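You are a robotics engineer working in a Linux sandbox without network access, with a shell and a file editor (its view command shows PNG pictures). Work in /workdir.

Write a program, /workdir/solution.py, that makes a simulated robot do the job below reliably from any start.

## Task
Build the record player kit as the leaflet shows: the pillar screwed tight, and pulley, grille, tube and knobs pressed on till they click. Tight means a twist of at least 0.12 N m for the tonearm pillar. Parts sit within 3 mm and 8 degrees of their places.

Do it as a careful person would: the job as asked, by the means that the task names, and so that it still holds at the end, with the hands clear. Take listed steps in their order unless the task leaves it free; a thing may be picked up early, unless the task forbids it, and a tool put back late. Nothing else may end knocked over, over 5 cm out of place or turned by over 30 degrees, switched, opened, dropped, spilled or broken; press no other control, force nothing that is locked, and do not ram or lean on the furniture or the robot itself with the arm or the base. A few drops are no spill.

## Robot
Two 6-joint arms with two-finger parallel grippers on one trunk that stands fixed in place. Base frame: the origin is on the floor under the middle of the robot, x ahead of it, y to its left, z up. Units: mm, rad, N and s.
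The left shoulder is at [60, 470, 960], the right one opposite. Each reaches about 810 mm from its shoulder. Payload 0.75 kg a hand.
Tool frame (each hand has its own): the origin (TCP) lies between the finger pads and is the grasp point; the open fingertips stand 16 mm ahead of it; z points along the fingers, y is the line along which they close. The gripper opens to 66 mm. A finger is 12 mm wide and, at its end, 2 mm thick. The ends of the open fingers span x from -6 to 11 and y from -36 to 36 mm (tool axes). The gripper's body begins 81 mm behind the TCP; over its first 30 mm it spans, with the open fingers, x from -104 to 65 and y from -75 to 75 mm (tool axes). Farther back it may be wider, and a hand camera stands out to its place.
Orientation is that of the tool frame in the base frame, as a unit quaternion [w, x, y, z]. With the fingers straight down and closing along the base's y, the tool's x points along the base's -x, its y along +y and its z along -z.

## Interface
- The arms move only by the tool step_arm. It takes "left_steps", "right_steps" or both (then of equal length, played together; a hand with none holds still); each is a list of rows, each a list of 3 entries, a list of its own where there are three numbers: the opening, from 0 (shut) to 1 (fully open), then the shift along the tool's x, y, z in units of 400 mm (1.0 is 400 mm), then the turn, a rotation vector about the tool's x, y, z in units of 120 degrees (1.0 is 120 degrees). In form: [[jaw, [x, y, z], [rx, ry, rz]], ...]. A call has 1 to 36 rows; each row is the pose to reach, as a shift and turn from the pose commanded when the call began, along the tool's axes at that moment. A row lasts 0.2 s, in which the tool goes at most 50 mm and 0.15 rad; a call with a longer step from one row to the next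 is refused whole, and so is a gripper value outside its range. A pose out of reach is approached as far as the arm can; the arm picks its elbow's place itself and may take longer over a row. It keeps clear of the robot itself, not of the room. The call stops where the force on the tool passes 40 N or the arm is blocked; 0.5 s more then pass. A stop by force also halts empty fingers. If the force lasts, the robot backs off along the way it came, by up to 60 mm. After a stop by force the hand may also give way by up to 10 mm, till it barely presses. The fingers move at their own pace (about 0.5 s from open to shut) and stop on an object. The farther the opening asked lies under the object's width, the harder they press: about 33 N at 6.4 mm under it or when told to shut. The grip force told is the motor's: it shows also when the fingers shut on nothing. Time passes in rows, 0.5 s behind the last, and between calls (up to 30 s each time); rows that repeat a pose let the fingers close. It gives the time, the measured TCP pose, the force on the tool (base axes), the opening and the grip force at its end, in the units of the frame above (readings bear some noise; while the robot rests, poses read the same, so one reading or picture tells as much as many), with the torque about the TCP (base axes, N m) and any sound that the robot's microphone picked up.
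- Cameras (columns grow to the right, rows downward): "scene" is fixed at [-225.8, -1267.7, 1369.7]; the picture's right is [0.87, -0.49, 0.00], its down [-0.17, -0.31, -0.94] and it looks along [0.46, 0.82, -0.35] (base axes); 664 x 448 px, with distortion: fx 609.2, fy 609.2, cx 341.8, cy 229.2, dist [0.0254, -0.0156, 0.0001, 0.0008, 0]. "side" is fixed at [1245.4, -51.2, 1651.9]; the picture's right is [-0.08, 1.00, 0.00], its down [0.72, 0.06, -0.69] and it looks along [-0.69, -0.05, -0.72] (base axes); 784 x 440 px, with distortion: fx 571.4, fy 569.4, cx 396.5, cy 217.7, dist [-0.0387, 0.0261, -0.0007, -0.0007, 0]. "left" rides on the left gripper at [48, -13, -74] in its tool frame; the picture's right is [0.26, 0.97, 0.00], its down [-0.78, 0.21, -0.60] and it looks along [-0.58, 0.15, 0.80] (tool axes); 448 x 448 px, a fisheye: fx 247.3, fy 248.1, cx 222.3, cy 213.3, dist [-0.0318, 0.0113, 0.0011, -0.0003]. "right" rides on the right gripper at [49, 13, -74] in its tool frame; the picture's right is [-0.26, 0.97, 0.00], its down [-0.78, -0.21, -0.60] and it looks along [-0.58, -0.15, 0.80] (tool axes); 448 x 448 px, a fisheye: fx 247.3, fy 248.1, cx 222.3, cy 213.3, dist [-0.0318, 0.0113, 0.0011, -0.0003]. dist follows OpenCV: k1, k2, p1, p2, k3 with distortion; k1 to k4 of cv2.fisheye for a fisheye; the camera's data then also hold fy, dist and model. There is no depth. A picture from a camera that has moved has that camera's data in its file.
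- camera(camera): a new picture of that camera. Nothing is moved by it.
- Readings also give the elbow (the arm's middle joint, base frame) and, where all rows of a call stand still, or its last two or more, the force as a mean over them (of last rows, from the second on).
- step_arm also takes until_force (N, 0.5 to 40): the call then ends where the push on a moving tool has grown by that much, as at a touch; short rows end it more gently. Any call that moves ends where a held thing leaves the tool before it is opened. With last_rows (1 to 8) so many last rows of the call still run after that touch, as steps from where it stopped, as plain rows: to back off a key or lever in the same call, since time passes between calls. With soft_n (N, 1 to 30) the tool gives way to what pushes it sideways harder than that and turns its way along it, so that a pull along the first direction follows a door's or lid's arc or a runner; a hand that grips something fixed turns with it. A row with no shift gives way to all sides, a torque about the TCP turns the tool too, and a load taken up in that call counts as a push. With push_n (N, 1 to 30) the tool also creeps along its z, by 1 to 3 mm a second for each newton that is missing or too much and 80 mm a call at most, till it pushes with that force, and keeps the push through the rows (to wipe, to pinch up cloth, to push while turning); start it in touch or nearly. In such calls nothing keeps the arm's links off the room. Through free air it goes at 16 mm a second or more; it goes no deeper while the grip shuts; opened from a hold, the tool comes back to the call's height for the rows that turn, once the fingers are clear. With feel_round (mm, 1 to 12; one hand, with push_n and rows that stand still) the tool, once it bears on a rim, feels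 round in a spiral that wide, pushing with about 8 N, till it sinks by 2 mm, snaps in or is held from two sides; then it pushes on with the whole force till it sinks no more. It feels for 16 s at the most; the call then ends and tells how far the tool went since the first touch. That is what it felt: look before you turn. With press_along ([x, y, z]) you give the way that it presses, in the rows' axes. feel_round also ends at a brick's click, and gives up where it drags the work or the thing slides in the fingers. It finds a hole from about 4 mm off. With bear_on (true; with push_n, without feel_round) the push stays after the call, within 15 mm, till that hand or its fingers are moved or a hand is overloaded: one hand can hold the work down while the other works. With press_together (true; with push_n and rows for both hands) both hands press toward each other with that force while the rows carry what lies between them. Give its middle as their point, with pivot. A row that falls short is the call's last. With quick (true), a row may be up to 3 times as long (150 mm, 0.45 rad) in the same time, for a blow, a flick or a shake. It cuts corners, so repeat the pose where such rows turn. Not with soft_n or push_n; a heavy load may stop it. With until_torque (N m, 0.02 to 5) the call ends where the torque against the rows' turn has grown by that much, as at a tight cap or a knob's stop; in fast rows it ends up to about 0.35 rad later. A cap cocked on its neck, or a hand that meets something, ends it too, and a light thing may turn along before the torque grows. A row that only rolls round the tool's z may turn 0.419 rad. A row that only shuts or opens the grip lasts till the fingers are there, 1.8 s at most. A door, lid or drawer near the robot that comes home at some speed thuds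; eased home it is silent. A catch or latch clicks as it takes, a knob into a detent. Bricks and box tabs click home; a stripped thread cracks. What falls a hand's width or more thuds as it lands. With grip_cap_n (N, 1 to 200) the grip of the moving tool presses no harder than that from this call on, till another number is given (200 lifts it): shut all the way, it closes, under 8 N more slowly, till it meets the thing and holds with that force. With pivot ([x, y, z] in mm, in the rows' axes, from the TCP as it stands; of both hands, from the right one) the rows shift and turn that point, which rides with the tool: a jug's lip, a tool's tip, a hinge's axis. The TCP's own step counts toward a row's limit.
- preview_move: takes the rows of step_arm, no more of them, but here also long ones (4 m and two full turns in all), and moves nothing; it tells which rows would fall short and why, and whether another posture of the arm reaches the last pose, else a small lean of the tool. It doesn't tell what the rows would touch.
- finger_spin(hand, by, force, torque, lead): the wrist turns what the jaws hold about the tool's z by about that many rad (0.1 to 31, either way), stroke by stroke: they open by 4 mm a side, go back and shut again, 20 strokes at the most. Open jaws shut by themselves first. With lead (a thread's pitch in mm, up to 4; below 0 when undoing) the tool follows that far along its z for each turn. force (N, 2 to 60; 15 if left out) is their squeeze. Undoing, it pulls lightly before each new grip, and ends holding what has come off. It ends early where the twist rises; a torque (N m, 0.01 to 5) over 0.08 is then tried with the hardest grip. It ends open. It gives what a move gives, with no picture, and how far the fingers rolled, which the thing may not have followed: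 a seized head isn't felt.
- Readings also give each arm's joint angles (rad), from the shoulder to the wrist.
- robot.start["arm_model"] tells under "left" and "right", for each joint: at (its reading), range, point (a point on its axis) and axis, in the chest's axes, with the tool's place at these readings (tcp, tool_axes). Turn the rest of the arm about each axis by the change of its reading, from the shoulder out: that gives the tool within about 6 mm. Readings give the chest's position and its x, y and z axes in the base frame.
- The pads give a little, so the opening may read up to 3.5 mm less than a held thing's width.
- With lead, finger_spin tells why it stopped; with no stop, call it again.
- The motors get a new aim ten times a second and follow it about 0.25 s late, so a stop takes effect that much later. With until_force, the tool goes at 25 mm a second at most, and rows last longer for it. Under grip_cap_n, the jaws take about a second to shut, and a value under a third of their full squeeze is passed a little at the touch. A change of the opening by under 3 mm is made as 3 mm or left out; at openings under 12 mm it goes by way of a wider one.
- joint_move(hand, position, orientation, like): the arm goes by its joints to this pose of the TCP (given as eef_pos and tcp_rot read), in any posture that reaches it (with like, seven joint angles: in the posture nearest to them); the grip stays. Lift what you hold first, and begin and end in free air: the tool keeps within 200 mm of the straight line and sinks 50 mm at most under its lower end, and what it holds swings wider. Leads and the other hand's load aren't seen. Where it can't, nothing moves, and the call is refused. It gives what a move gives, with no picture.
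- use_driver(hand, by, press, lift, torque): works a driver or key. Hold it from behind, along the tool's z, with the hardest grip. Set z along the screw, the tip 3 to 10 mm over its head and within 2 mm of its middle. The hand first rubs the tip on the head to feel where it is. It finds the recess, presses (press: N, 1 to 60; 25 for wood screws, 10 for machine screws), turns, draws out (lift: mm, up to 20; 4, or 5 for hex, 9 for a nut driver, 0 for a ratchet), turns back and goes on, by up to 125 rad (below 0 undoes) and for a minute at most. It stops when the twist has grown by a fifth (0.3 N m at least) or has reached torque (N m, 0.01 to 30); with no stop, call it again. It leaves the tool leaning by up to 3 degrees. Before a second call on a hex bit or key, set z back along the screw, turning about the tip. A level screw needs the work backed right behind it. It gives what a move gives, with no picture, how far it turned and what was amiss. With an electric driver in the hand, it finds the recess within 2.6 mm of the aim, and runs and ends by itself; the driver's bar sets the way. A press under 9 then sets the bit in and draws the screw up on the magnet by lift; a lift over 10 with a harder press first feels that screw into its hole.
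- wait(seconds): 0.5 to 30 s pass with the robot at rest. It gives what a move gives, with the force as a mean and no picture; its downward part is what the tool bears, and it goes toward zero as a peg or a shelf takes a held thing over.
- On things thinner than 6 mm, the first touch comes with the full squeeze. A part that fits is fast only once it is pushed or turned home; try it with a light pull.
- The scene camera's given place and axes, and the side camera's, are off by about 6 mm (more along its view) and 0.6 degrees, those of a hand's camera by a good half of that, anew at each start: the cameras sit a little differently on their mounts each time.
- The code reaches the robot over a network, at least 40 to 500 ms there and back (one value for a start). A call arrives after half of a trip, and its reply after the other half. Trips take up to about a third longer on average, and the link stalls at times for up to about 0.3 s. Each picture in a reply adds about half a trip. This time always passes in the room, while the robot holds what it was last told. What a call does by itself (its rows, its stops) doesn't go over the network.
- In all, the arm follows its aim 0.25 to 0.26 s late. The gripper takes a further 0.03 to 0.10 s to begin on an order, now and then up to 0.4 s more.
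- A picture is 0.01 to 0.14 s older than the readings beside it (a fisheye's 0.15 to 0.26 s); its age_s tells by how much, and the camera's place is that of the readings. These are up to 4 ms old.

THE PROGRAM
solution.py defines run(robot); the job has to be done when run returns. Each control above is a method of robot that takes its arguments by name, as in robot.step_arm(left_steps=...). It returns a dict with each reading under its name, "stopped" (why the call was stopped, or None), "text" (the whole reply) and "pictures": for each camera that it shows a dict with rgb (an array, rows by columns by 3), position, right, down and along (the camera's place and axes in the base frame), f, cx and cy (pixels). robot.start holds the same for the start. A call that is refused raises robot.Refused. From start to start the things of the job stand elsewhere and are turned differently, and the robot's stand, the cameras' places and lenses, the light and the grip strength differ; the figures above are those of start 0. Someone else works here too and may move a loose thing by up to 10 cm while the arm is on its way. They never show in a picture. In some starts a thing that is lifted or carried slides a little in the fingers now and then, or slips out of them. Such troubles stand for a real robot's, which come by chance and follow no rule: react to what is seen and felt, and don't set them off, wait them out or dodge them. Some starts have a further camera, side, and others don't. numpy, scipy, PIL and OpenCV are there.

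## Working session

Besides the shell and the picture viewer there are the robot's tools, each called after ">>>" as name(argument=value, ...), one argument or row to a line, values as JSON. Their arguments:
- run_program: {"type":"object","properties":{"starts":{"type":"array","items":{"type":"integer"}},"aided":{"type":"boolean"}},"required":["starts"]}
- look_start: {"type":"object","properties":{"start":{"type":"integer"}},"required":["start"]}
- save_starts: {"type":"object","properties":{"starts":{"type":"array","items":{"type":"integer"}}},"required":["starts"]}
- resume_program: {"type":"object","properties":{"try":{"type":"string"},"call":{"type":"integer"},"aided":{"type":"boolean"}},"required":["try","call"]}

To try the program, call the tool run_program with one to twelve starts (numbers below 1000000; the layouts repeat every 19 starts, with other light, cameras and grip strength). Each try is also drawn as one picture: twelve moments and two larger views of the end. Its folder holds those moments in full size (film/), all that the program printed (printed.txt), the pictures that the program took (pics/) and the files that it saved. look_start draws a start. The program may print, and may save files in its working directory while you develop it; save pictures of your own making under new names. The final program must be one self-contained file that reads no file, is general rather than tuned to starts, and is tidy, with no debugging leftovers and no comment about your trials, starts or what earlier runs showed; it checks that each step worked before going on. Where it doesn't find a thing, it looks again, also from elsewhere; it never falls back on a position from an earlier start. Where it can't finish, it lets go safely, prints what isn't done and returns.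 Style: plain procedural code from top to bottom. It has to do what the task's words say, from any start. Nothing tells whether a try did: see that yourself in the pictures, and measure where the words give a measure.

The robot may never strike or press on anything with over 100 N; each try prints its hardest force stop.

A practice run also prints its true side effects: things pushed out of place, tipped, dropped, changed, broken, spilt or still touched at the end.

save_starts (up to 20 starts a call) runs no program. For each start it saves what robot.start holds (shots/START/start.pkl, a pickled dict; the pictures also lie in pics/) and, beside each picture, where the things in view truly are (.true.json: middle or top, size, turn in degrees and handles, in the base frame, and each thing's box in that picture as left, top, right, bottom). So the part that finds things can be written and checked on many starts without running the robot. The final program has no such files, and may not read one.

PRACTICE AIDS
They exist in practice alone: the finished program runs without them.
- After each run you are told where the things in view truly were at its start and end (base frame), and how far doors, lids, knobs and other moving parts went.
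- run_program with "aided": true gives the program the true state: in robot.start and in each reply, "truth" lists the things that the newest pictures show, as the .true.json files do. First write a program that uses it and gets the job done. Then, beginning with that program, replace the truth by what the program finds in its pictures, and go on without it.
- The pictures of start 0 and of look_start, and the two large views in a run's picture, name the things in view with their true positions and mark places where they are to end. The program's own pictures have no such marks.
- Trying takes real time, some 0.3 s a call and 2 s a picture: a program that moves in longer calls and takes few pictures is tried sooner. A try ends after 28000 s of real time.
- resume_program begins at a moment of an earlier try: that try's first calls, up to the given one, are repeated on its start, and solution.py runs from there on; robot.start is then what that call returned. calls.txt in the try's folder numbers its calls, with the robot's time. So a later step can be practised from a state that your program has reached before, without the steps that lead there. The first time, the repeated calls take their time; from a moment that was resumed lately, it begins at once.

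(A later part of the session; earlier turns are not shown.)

View /workdir/v/a.png

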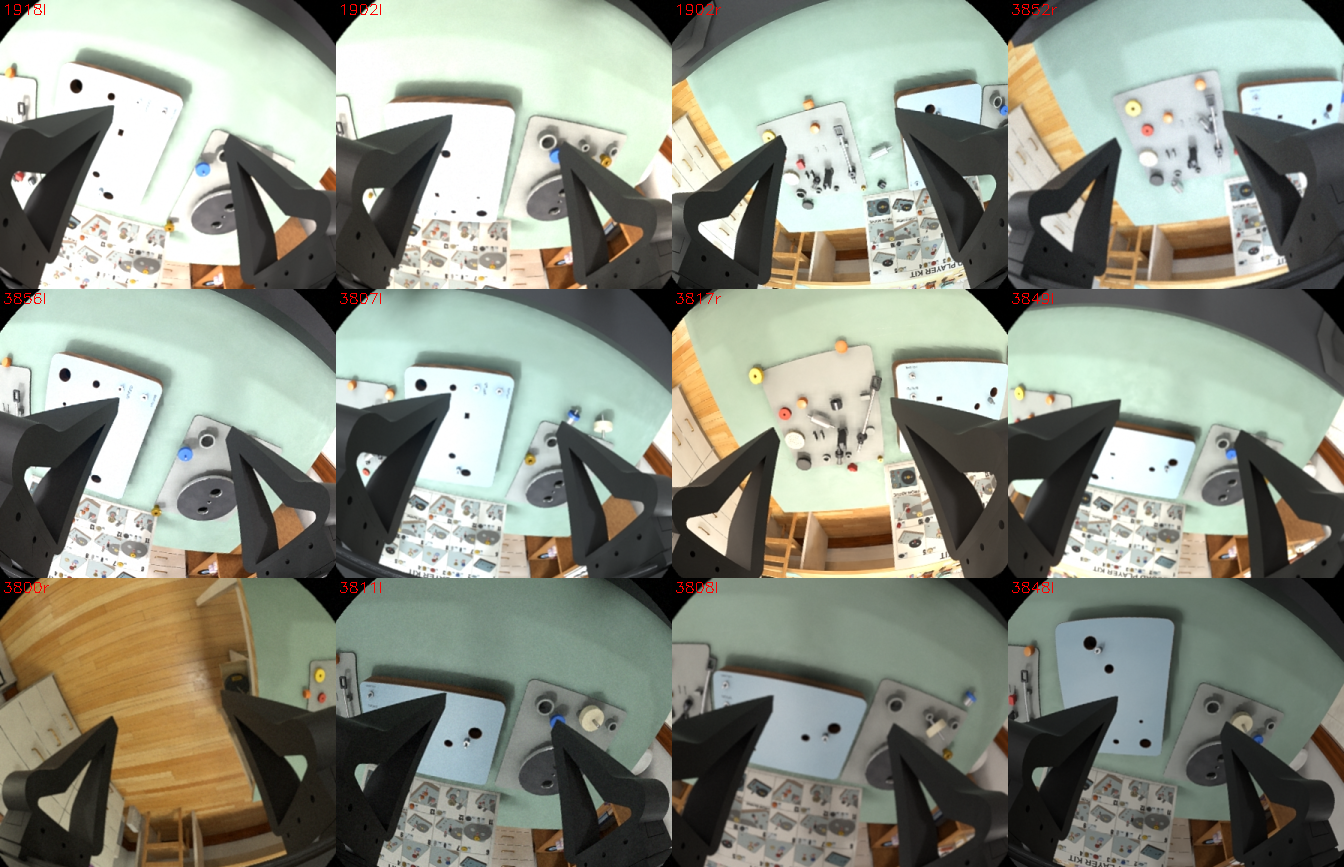

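```bash
cd /workdir && wc -l src/*.py && cat src/10_arm.py src/20_shapes.py
```

```text
   306 src/10_arm.py
   139 src/20_shapes.py
   134 src/25_kit.py
   226 src/30_vision.py
    90 src/40_calibration.py
   211 src/45_finding.py
   184 src/50_moving.py
   195 src/60_planning.py
   390 src/70_handling.py
   174 src/90_run.py
  2049 total
"""Builds the record player kit in the order of its leaflet.

The hand cameras are calibrated on the plinth, the parts are found by fitting their outlines, and the
plinth is slid into reach. Each part is then picked up, stood upright or handed over where that is
needed, put in its place and checked. Units are mm, rad and N; poses are 4 x 4 matrices.
"""
import itertools
from collections import Counter

import cv2
import numpy as np
from scipy.linalg import block_diag
from scipy.spatial.transform import Rotation

HANDS = ("left", "right")
OTHER = {"left": "right", "right": "left"}
UP = np.array([0.0, 0.0, 1.0])


class Setback(Exception):
    """A step did not work out."""


# ---------------------------------------------------------------- poses

def make_pose(rotation=None, place=(0.0, 0.0, 0.0)):
    """One pose or an array of them, from rotation matrices and places."""
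    rotation = np.eye(3) if rotation is None else np.asarray(rotation)
    place = np.asarray(place, float)
    pose = np.zeros(np.broadcast_shapes(rotation.shape[:-2], place.shape[:-1]) + (4, 4))
    pose[..., :3, :3] = rotation
    pose[..., :3, 3] = place
    pose[..., 3, 3] = 1.0
    return pose


def shift(x, y, z):
    return make_pose(None, np.stack(np.broadcast_arrays(x, y, z), -1))


def offset(pose, vector):
    """The pose shifted along the base's axes."""
    return make_pose(None, vector) @ pose


def turn(axis, angle):
    """Rotation about "x", "y" or "z", for one angle or an array of them."""
    angle = np.asarray(angle, float)
    i, j = {"x": (1, 2), "y": (2, 0), "z": (0, 1)}[axis]
    pose = np.tile(np.eye(4), angle.shape + (1, 1))
    pose[..., i, i] = pose[..., j, j] = np.cos(angle)
    pose[..., j, i] = np.sin(angle)
    pose[..., i, j] = -np.sin(angle)
    return pose


def from_twist(twist):
    """The pose given by a rotation vector and a shift."""
    return make_pose(cv2.Rodrigues(np.array(twist[:3], float))[0], twist[3:6])


def to_twist(pose):
    return np.concatenate([Rotation.from_matrix(pose[..., :3, :3]).as_rotvec(), pose[..., :3, 3]], -1)


def inverse(pose):
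    back = np.swapaxes(pose[..., :3, :3], -1, -2)
    return make_pose(back, -(back @ pose[..., :3, 3:])[..., 0])


def transform(pose, points):
    """Points (n, 3) under one pose or an array of them, or one point under one pose."""
    points = np.asarray(points)
    if points.ndim == 1:
        return pose[..., :3, :3] @ points + pose[..., :3, 3]
    return points @ np.swapaxes(pose[..., :3, :3], -1, -2) + pose[..., None, :3, 3]


def dot(a, b):
    return np.einsum("...i,...i->...", a, b)


def length(vector):
    return np.sqrt(dot(vector, vector))


def unit(vector):
    return vector / (length(vector)[..., None] + 1e-9)


def heading(vector):
    return np.arctan2(vector[..., 1], vector[..., 0])


def tool_pose(place, bearing=0.0, lean=0.0, spin=0.0, roll=0.0):
    """Fingers down, then leaning toward the bearing and spun about their own axis."""
    return (make_pose(None, place) @ turn("z", bearing) @ turn("y", np.pi - np.asarray(lean))
            @ turn("x", roll) @ turn("z", spin))


# ---------------------------------------------------------------- arm model

UPPER_ARM, ELBOW_CROOK, FOREARM, HAND = np.hypot(300, 60), np.arctan2(60, 300), 300.0, 199.6
JOINT_LOW = np.array([-2.0, -0.9, 0.33, -2.3, 0.3, -2.8])
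JOINT_HIGH = np.array([2.0, 1.205, 2.7, 2.3, 2.1, 2.8])
JOINT_FRICTION = np.array([4.0, 13.0, 9.0, 2.5, 3.0, 5.0]) / 1000    # rad by which a joint trails its aim
JOINT_SAG = np.array([0.0, 2.8, 3.3, 13.0, 13.0, 60.0]) / 1000        # rad per N m of the arm's own weight
JOINT_STIFFNESS = np.array([43.0, 265.0, 227.0, 78.0, 37.0, 10.4])    # N m per rad
PINCH = np.array([2.5, 0.0, 10.0])                                    # the middle of the fingertips in the tool's frame
FINGERTIP = np.array([3.4, 0.0, 15.9])                                # and their very end


def arm_frames(joints):
    """The frames of the six joints and of the tool, seen from the shoulder."""
    q = np.moveaxis(np.asarray(joints), -1, 0)
    links = (turn("z", q[0]), turn("y", q[1]), shift(60, 0, 300) @ turn("y", q[2]),
             shift(0, 0, FOREARM) @ turn("z", q[3]), turn("y", q[4]), turn("z", q[5]), shift(0, 0, HAND))
    return list(itertools.accumulate(links, np.matmul))


def solve_joints(pose):
    """The joints that give a tool pose seen from the shoulder; a straight arm where it is too far."""
    wrist = pose[..., :3, 3] - HAND * pose[..., :3, 2]
    bend = np.arccos(np.clip((dot(wrist, wrist) - UPPER_ARM ** 2 - FOREARM ** 2) / (2 * UPPER_ARM * FOREARM), -1, 1))
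    rise = (np.arctan2(length(wrist[..., :2]), wrist[..., 2])
            - np.arctan2(FOREARM * np.sin(bend), UPPER_ARM + FOREARM * np.cos(bend)))
    rest = turn("y", -rise - bend) @ turn("z", -heading(wrist)) @ pose
    return np.stack([heading(wrist), rise - ELBOW_CROOK, bend + ELBOW_CROOK, heading(rest[..., :3, 2]),
                     np.arccos(np.clip(rest[..., 2, 2], -1, 1)), np.arctan2(rest[..., 2, 1], -rest[..., 2, 0])], -1)


def tool_at(arm, joints):
    """Where the tool truly is at these joint readings."""
    return arm["base"] @ arm_frames(joints + arm["offsets"])[-1]


def joints_for(arm, pose):
    """The joint readings at which the tool truly has this pose."""
    return solve_joints(inverse(arm["base"]) @ pose) - arm["offsets"]


def within_limits(joints):
    """Whether the joints are in range, with the hand's housing clear of the forearm."""
    folded = (joints[..., 4] > 1.7) & (np.abs(joints[..., 5]) > 2.2)
    return np.all((joints > JOINT_LOW) & (joints < JOINT_HIGH), -1) & ~folded


def jacobian(joints, point=(0.0, 0.0, 0.0), frame=6):
    """How each joint moves a point that is fixed in one of the arm's frames (3 x 6, mm per rad)."""
    frames = np.array(arm_frames(joints))
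    axes = frames[np.arange(6), :3, [2, 1, 1, 2, 1, 2]]
    moves = np.cross(axes, transform(frames[frame], point) - frames[:6, :3, 3])
    return moves.T * (np.arange(6) <= frame)


def sag(arm, joints):
    """How far the joints must be aimed past their readings to bear the arm's weight and to give its push."""
    weights = ((7.8, (36, 0, 180), 1), (7.4, (0, 0, 150), 2), (8.8, (-5, 0, 80), 5))
    own = sum(weight * jacobian(joints, point, frame)[2] for weight, point, frame in weights)
    return (own * JOINT_SAG + arm["push"] @ jacobian(joints + arm["offsets"], PINCH) / JOINT_STIFFNESS) / 1000


# ---------------------------------------------------------------- motion

JAW_OPEN = 66.0


def read_pose(reply, hand):
    w, x, y, z = reply[hand + "_tcp_rot"]
    return make_pose(Rotation.from_quat([x, y, z, w]).as_matrix(), reply[hand + "_eef_pos"])


def camera_pose(picture):
    axes = np.array([picture["right"], picture["down"], picture["along"]]).T
    return make_pose(Rotation.from_matrix(axes).as_matrix(), picture["position"])


def new_arm(robot, hand):
    """What is known of an arm before it is calibrated."""
    start = robot.start
    shoulder = make_pose(None, np.round(np.add(start["chest position"], start["arm_model"][hand]["point"][1])))
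    picture = start["pictures"].get(hand) or robot.camera(camera=hand)["pictures"][hand]
    mount = inverse(read_pose(start, hand)) @ camera_pose(picture)
    return {"hand": hand, "shoulder": shoulder, "given_mount": mount, "base": shoulder, "mount": mount,
            "offsets": np.zeros(6), "errors": np.zeros(17), "jaw": JAW_OPEN, "push": np.zeros(3),
            "way": np.zeros(6), "gain": 0.003, "held": None, "parked": True}


def note_readings(cell, reply):
    cell["reply"] = reply
    cell["clicks"] += any(sound in str(reply.get("heard")) for sound in ("snap", "click"))
    for hand in HANDS:
        arm = cell[hand]
        arm["read"] = read_pose(reply, hand)
        arm["joints"] = solve_joints(inverse(arm["shoulder"]) @ arm["read"])
        arm["tool"] = tool_at(arm, arm["joints"])
        arm["width"] = reply[hand + "_gripper_width"]
        arm["load"], arm["twist"] = reply[hand + "_ft_force"][2], reply[hand + "_torque"][2]


def jump(cell, hand, joints):
    """Go to these joints by an absolute move, after which the arm's aim is known exactly."""
    arm = cell[hand]
    aim = joints + sag(arm, joints)
    pose = arm["shoulder"] @ arm_frames(aim)[-1]
    x, y, z, w = Rotation.from_matrix(pose[:3, :3]).as_quat().tolist()
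    mirror = np.array([-1, 1, 1, -1, 1, -1]) if hand == "left" else 1
    reply = cell["robot"].joint_move(hand=hand, position=pose[:3, 3].tolist(), orientation=[w, x, y, z],
                                     like=np.insert(aim * mirror, 2, 0.0).tolist())
    arm["aim"], arm["way"], arm["astray"] = aim, np.sign(joints - arm["joints"]), False
    note_readings(cell, reply)


def short_steps(start, aims):
    """The aims, with more between them where a step is longer than a row may be."""
    steps, ahead = [start], list(aims)[::-1]
    while ahead:
        move = to_twist(inverse(arm_frames(steps[-1])[-1]) @ arm_frames(ahead[-1])[-1])
        if length(move[:3]) < (0.146 if np.abs(np.delete(move, 2)).max() > 1e-9 else 0.41) and length(move[3:]) < 49:
            steps.append(ahead.pop())
        else:
            ahead.append((steps[-1] + ahead[-1]) / 2)
    return np.array(steps[1:])


def play(cell, hand, aims, **options):
    """Aim an arm's joints row by row. Tells whether all rows ran in full; if not, the robot has moved the aim itself."""
    arm = cell[hand]
    steps = short_steps(arm["aim"], np.clip(aims, JOINT_LOW - 0.2, JOINT_HIGH + [0.2, 0.01, 0.2, 0.2, 0.08, 0.2]))
    for chunk in np.array_split(steps, -(-len(steps) // 36)):
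        moves = to_twist(inverse(arm_frames(arm["aim"])[-1]) @ arm_frames(chunk)[-1])
        rows = [[float(np.clip(arm["jaw"] / JAW_OPEN, 0, 1)), (move[3:] / 400).tolist(), (move[:3] / np.radians(120)).tolist()]
                for move in moves.round(8)]
        note_readings(cell, cell["robot"].step_arm(**{hand + "_steps": rows}, **options))
        cut_short = bool(cell["reply"]["stopped"]) or "out of reach" in cell["reply"]["text"]
        arm["aim"], arm["astray"] = arm["joints"] if cut_short else chunk[-1], arm["astray"] or cut_short
        check_hold(cell, hand)
        if cut_short:
            return False
    return True


def check_hold(cell, hand):
    """Make sure that the fingers still stand as far apart as the part in them is wide."""
    arm = cell[hand]
    if arm["held"]:
        cell["last seen"][arm["held"]] = arm["tool"][:3, 3]
        if not -4.5 < arm["width"] - arm["grip"] < 3 or "left the tool" in str(cell["reply"]["stopped"]):
            raise Setback(f"the {arm['held']} is not held as it should be")


def aims_along(arm, path, afresh=False):
    """The aims that lead the joints along a path in spite of their sag and friction. Unless they start afresh,
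    they keep whatever lead the aim has on the joints beyond these two."""
    aims, last = [], arm["joints"]
    lead = 0 if afresh else arm["aim"] - last - sag(arm, last) - JOINT_FRICTION * arm["way"]
    for joints in path:
        arm["way"] = np.clip(arm["way"] + (joints - last) / 0.0004, -1, 1)
        aims.append(joints + lead + sag(arm, joints) + JOINT_FRICTION * arm["way"])
        last = joints
    return aims


def paced(path, pace):
    """Rows along a finely given path of joints, up to pace mm long, that start and end gently."""
    poses = arm_frames(path)[-1]
    moves = to_twist(inverse(poses[:-1]) @ poses[1:])
    clock = np.r_[0, np.cumsum(np.maximum(length(moves[:, :3]) / 0.135, length(moves[:, 3:]) / pace) + 1e-9)]
    rows = np.arange(1, int(clock[-1]) + 4)
    speeds = np.minimum(np.minimum(rows / 2, (rows[::-1] / 3) ** 2), 1)
    return np.transpose([np.interp(np.cumsum(speeds) / speeds.sum() * clock[-1], clock, joint) for joint in path.T])


def straight_path(arm, goal, count=21):
    """Joints along the straight way from where the tool is to a goal."""
    twist = to_twist(inverse(arm["tool"]) @ goal)
    return joints_for(arm, np.array([arm["tool"] @ from_twist(twist * share) for share in np.linspace(0, 1, count)]))


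def glide(cell, hand, goal, pace=20, afresh=False):
    """Lead the tool straight to a pose. Tells whether nothing stopped it."""
    arm = cell[hand]
    return play(cell, hand, aims_along(arm, paced(straight_path(arm, goal), pace), afresh))


def steer(cell, hand, goal, point, axis, pace, force):
    """Edge a point of the tool along an axis to its goal, a step at a time, while the wrist keeps it in line.
    It gives up where the tool bears down with some force or falls behind. Gives how far the point still has to go."""
    arm, ease, across = cell[hand], np.array([0, 0, 0.02, 1, 1, 0]), np.eye(3) - np.outer(axis, axis)
    miss = transform(goal, point) - transform(arm["tool"], point)
    due, free_loads = miss @ axis, [max(arm["load"], 2)]
    while 0.6 < miss @ axis < due + 12 - 10 * axis[2] and arm["load"] < np.median(free_loads) + force:
        before, stride = miss @ axis, np.clip(miss @ axis, 1.5, pace)
        moves = across @ jacobian(arm["joints"] + arm["offsets"], point)
        sideways = 0.45 * ease * (np.linalg.solve(moves * ease @ moves.T + 200 * np.eye(3), across @ miss) @ moves)
        onward = joints_for(arm, offset(arm["tool"], stride * axis)) - arm["joints"]
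        due -= stride if play(cell, hand, [arm["aim"] + onward + np.clip(sideways, -0.01, 0.01)]) else np.inf
        miss = transform(goal, point) - transform(arm["tool"], point)
        if before - miss @ axis > 0.6 * stride:
            free_loads.append(arm["load"])
    return miss @ axis


def park_joints(arm):
    side = np.sign(arm["shoulder"][1, 3])
    return joints_for(arm, tool_pose([350, 520 * side, 1000], 0.17 * side))


# ---------------------------------------------------------------- shapes

SKY, PAPER, GREY, METAL, STEEL, DARK, CREAM, RED, ORANGE, BRASS, YELLOW, BLUE, GLASS = range(13)
LOOKS = np.array([    # by finish: hue and its spread (degrees), ranges of saturation and brightness, credit for white glare
    [208, 15, 0.05, 0.34, 0.42, 2.0, 0.85],
    [0, 45, -0.01, 0.3, 0.2, 2.0, 1.0],
    [0, 0, -0.03, 0.03, 0.2, 0.65, 0.6],
    [170, 40, -0.06, 0.12, 0.2, 2.0, 1.0],
    [210, 60, -0.05, 0.17, 0.0, 0.46, 0.8],
    [230, 30, -0.03, 0.15, 0.0, 0.37, 0.15],
    [42, 12, 0.04, 0.38, 0.28, 2.0, 0.8],
    [3, 8, 0.33, 1.0, 0.22, 2.0, 0.3],
    [25, 6, 0.4, 1.0, 0.3, 2.0, 0.3],
    [44, 9, 0.45, 1.0, 0.2, 2.0, 0.4],
    [54, 10, 0.3, 1.0, 0.45, 2.0, 0.4],
    [221, 8, 0.38, 1.0, 0.22, 2.0, 0.3]], np.float32)
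SOLID = np.dtype([("frame", float, (4, 4)), ("half", float, 3), ("corner", float), ("finish", int)])
EDGE = np.dtype([("point", float, 3), ("along", float, 3), ("out", float, 3), ("face", float, 3),
                 ("other face", float, 3), ("sharp", bool), ("finish", int), ("bevel", float)])
SKIN = np.dtype([("point", float, 3), ("out", float, 3), ("finish", int)])
HERE, NO_SOLIDS = np.eye(4), np.zeros(0, SOLID)


def spaced(low, high, step):
    count = int(np.ceil((high - low) / step - 1e-6))
    return low + (high - low) * (np.arange(count) + 0.5) / max(count, 1)


def level(angle):
    return np.stack([np.cos(angle), np.sin(angle), 0 * angle], -1)


def ring_round(place, radius):
    return place + radius * level(np.arange(8) * np.pi / 4)


def records(kind, frame, points, *fields):
    """A table of edge or skin samples, with its points and directions taken out of their frame."""
    table = np.zeros(len(points), kind)
    table["point"] = transform(frame, points)
    for name, field in zip(kind.names[1:], fields):
        table[name] = field @ frame[:3, :3].T if kind[name].shape else field
    return table


def outline(half_x, half_y, corner, step):
    """Points and outward normals round a rectangle with rounded corners."""
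    core = np.array([half_x - corner, half_y - corner, 0])
    normals = [level(spaced(0, 2 * np.pi, min(step / corner, 0.7)))] if corner else []
    points = [np.sign(normal) * core + corner * normal for normal in normals]
    for normal in np.round(level(np.arange(4) * np.pi / 2)):
        along = np.abs(np.cross(UP, normal))
        points.append(normal * (core + corner) + np.outer(spaced(-core @ along, core @ along, step), along))
        normals.append(np.tile(normal, (len(points[-1]), 1)))
    return np.vstack(points), np.vstack(normals)


def block(finish, half_x, half_y, low, high, frame=HERE, corner=0.0, bevel=0.8):
    """A solid with samples of its edges and of its skin."""
    step = max(2.5, (half_x + half_y) / 40)
    core = np.array([half_x - corner, half_y - corner, 0])
    solid = np.array([(frame @ shift(0, 0, (low + high) / 2), (half_x, half_y, (high - low) / 2), corner, finish)], SOLID)
    rim, out = outline(half_x, half_y, corner, step)
    edges, skin = [], []
    for z, cap in ((low, -UP), (high, UP)):
        edges.append(records(EDGE, frame, rim + z * UP, np.cross(UP, out), out + cap, out, cap, True, finish, bevel))
        skin += [records(SKIN, frame, rim[::skip] * share + z * UP, cap, finish) for skip, share in ((2, 0.85), (3, 0.6))]
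    facet = np.pi / (32 if corner else 4)
    angles = spaced(0, 2 * np.pi, 2 * facet)
    for z in spaced(low, high, step):
        points = np.sign(level(angles)) * core + corner * level(angles) + z * UP
        edges.append(records(EDGE, frame, points, UP, level(angles), level(angles - facet), level(angles + facet),
                             not corner, finish, 0 if corner else bevel))
    skin += [records(SKIN, frame, rim[::2] + z * UP, out[::2], finish) for z in spaced(low, high, 2 * step)]
    shown = slice(0 if finish == GLASS else None)
    return {"solids": solid, "edges": np.concatenate(edges)[shown], "skin": np.concatenate(skin)[shown],
            "hull": np.vstack([table["point"][::2] for table in edges[:2] + skin[4:]])}


def rod(finish, radius, low, high, frame=HERE, bevel=0.8):
    return block(finish, radius, radius, low, high, frame, radius, bevel)


def mark(finish, half_x, half_y, corner, frame, side=1):
    """The border of a patch on a face, or with side -1 of a hole in it."""
    rim, out = outline(half_x, half_y, corner, max(2.5, (half_x + half_y) / 40))
    return {"edges": records(EDGE, frame, rim, np.cross(UP, out), side * out, UP, -UP, True, finish)}


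def bore(finish, radius, x, y, z, frame=HERE):
    return mark(finish, radius, radius, radius, frame @ shift(x, y, z), -1)


def patch(finish, half_x, half_y, corner, frame):
    return {**mark(finish, half_x, half_y, corner, frame), "skin": block(finish, half_x, half_y, 0, 0, frame)["skin"]}


def plain(piece):
    """The piece as an obstacle only."""
    return {"solids": piece["solids"], "hull": piece["hull"]}


def gaps(solids, points):
    """The signed distance from each solid to each point."""
    return gaps_within(solids, transform(inverse(solids["frame"]), points))


def gaps_within(solids, local):
    beyond = np.abs(local) - solids["half"][:, None]
    corner = solids["corner"][:, None]
    x, y, z = beyond[..., 0] + corner, beyond[..., 1] + corner, beyond[..., 2]
    flat = np.hypot(np.maximum(x, 0), np.maximum(y, 0)) + np.minimum(np.maximum(x, y), 0) - corner
    return np.hypot(np.maximum(flat, 0), np.maximum(z, 0)) + np.minimum(np.maximum(flat, z), 0)


def join(*pieces):
    """One shape from pieces, without the samples that lie on or in another piece."""
    shape = {key: np.concatenate([piece[key] for piece in pieces if key in piece]) for key in ("solids", "hull")}
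    for key in ("edges", "skin"):
        table = np.concatenate([piece[key] for piece in pieces if key in piece])
        shape[key] = table[(gaps(opaque(shape["solids"]), table["point"]) < 0.05).sum(0) < 2]
    return shape


def moved(shape, pose):
    tables = {key: records(shape[key].dtype, pose, *[shape[key][field] for field in shape[key].dtype.names]) for key in ("edges", "skin")}
    return {"solids": placed(shape["solids"], pose), "hull": transform(pose, shape["hull"]), **tables}


def opaque(solids):
    return solids[solids["finish"] != GLASS]


def placed(solids, pose):
    solids = solids.copy()
    solids["frame"] = pose @ solids["frame"]
    return solids
```

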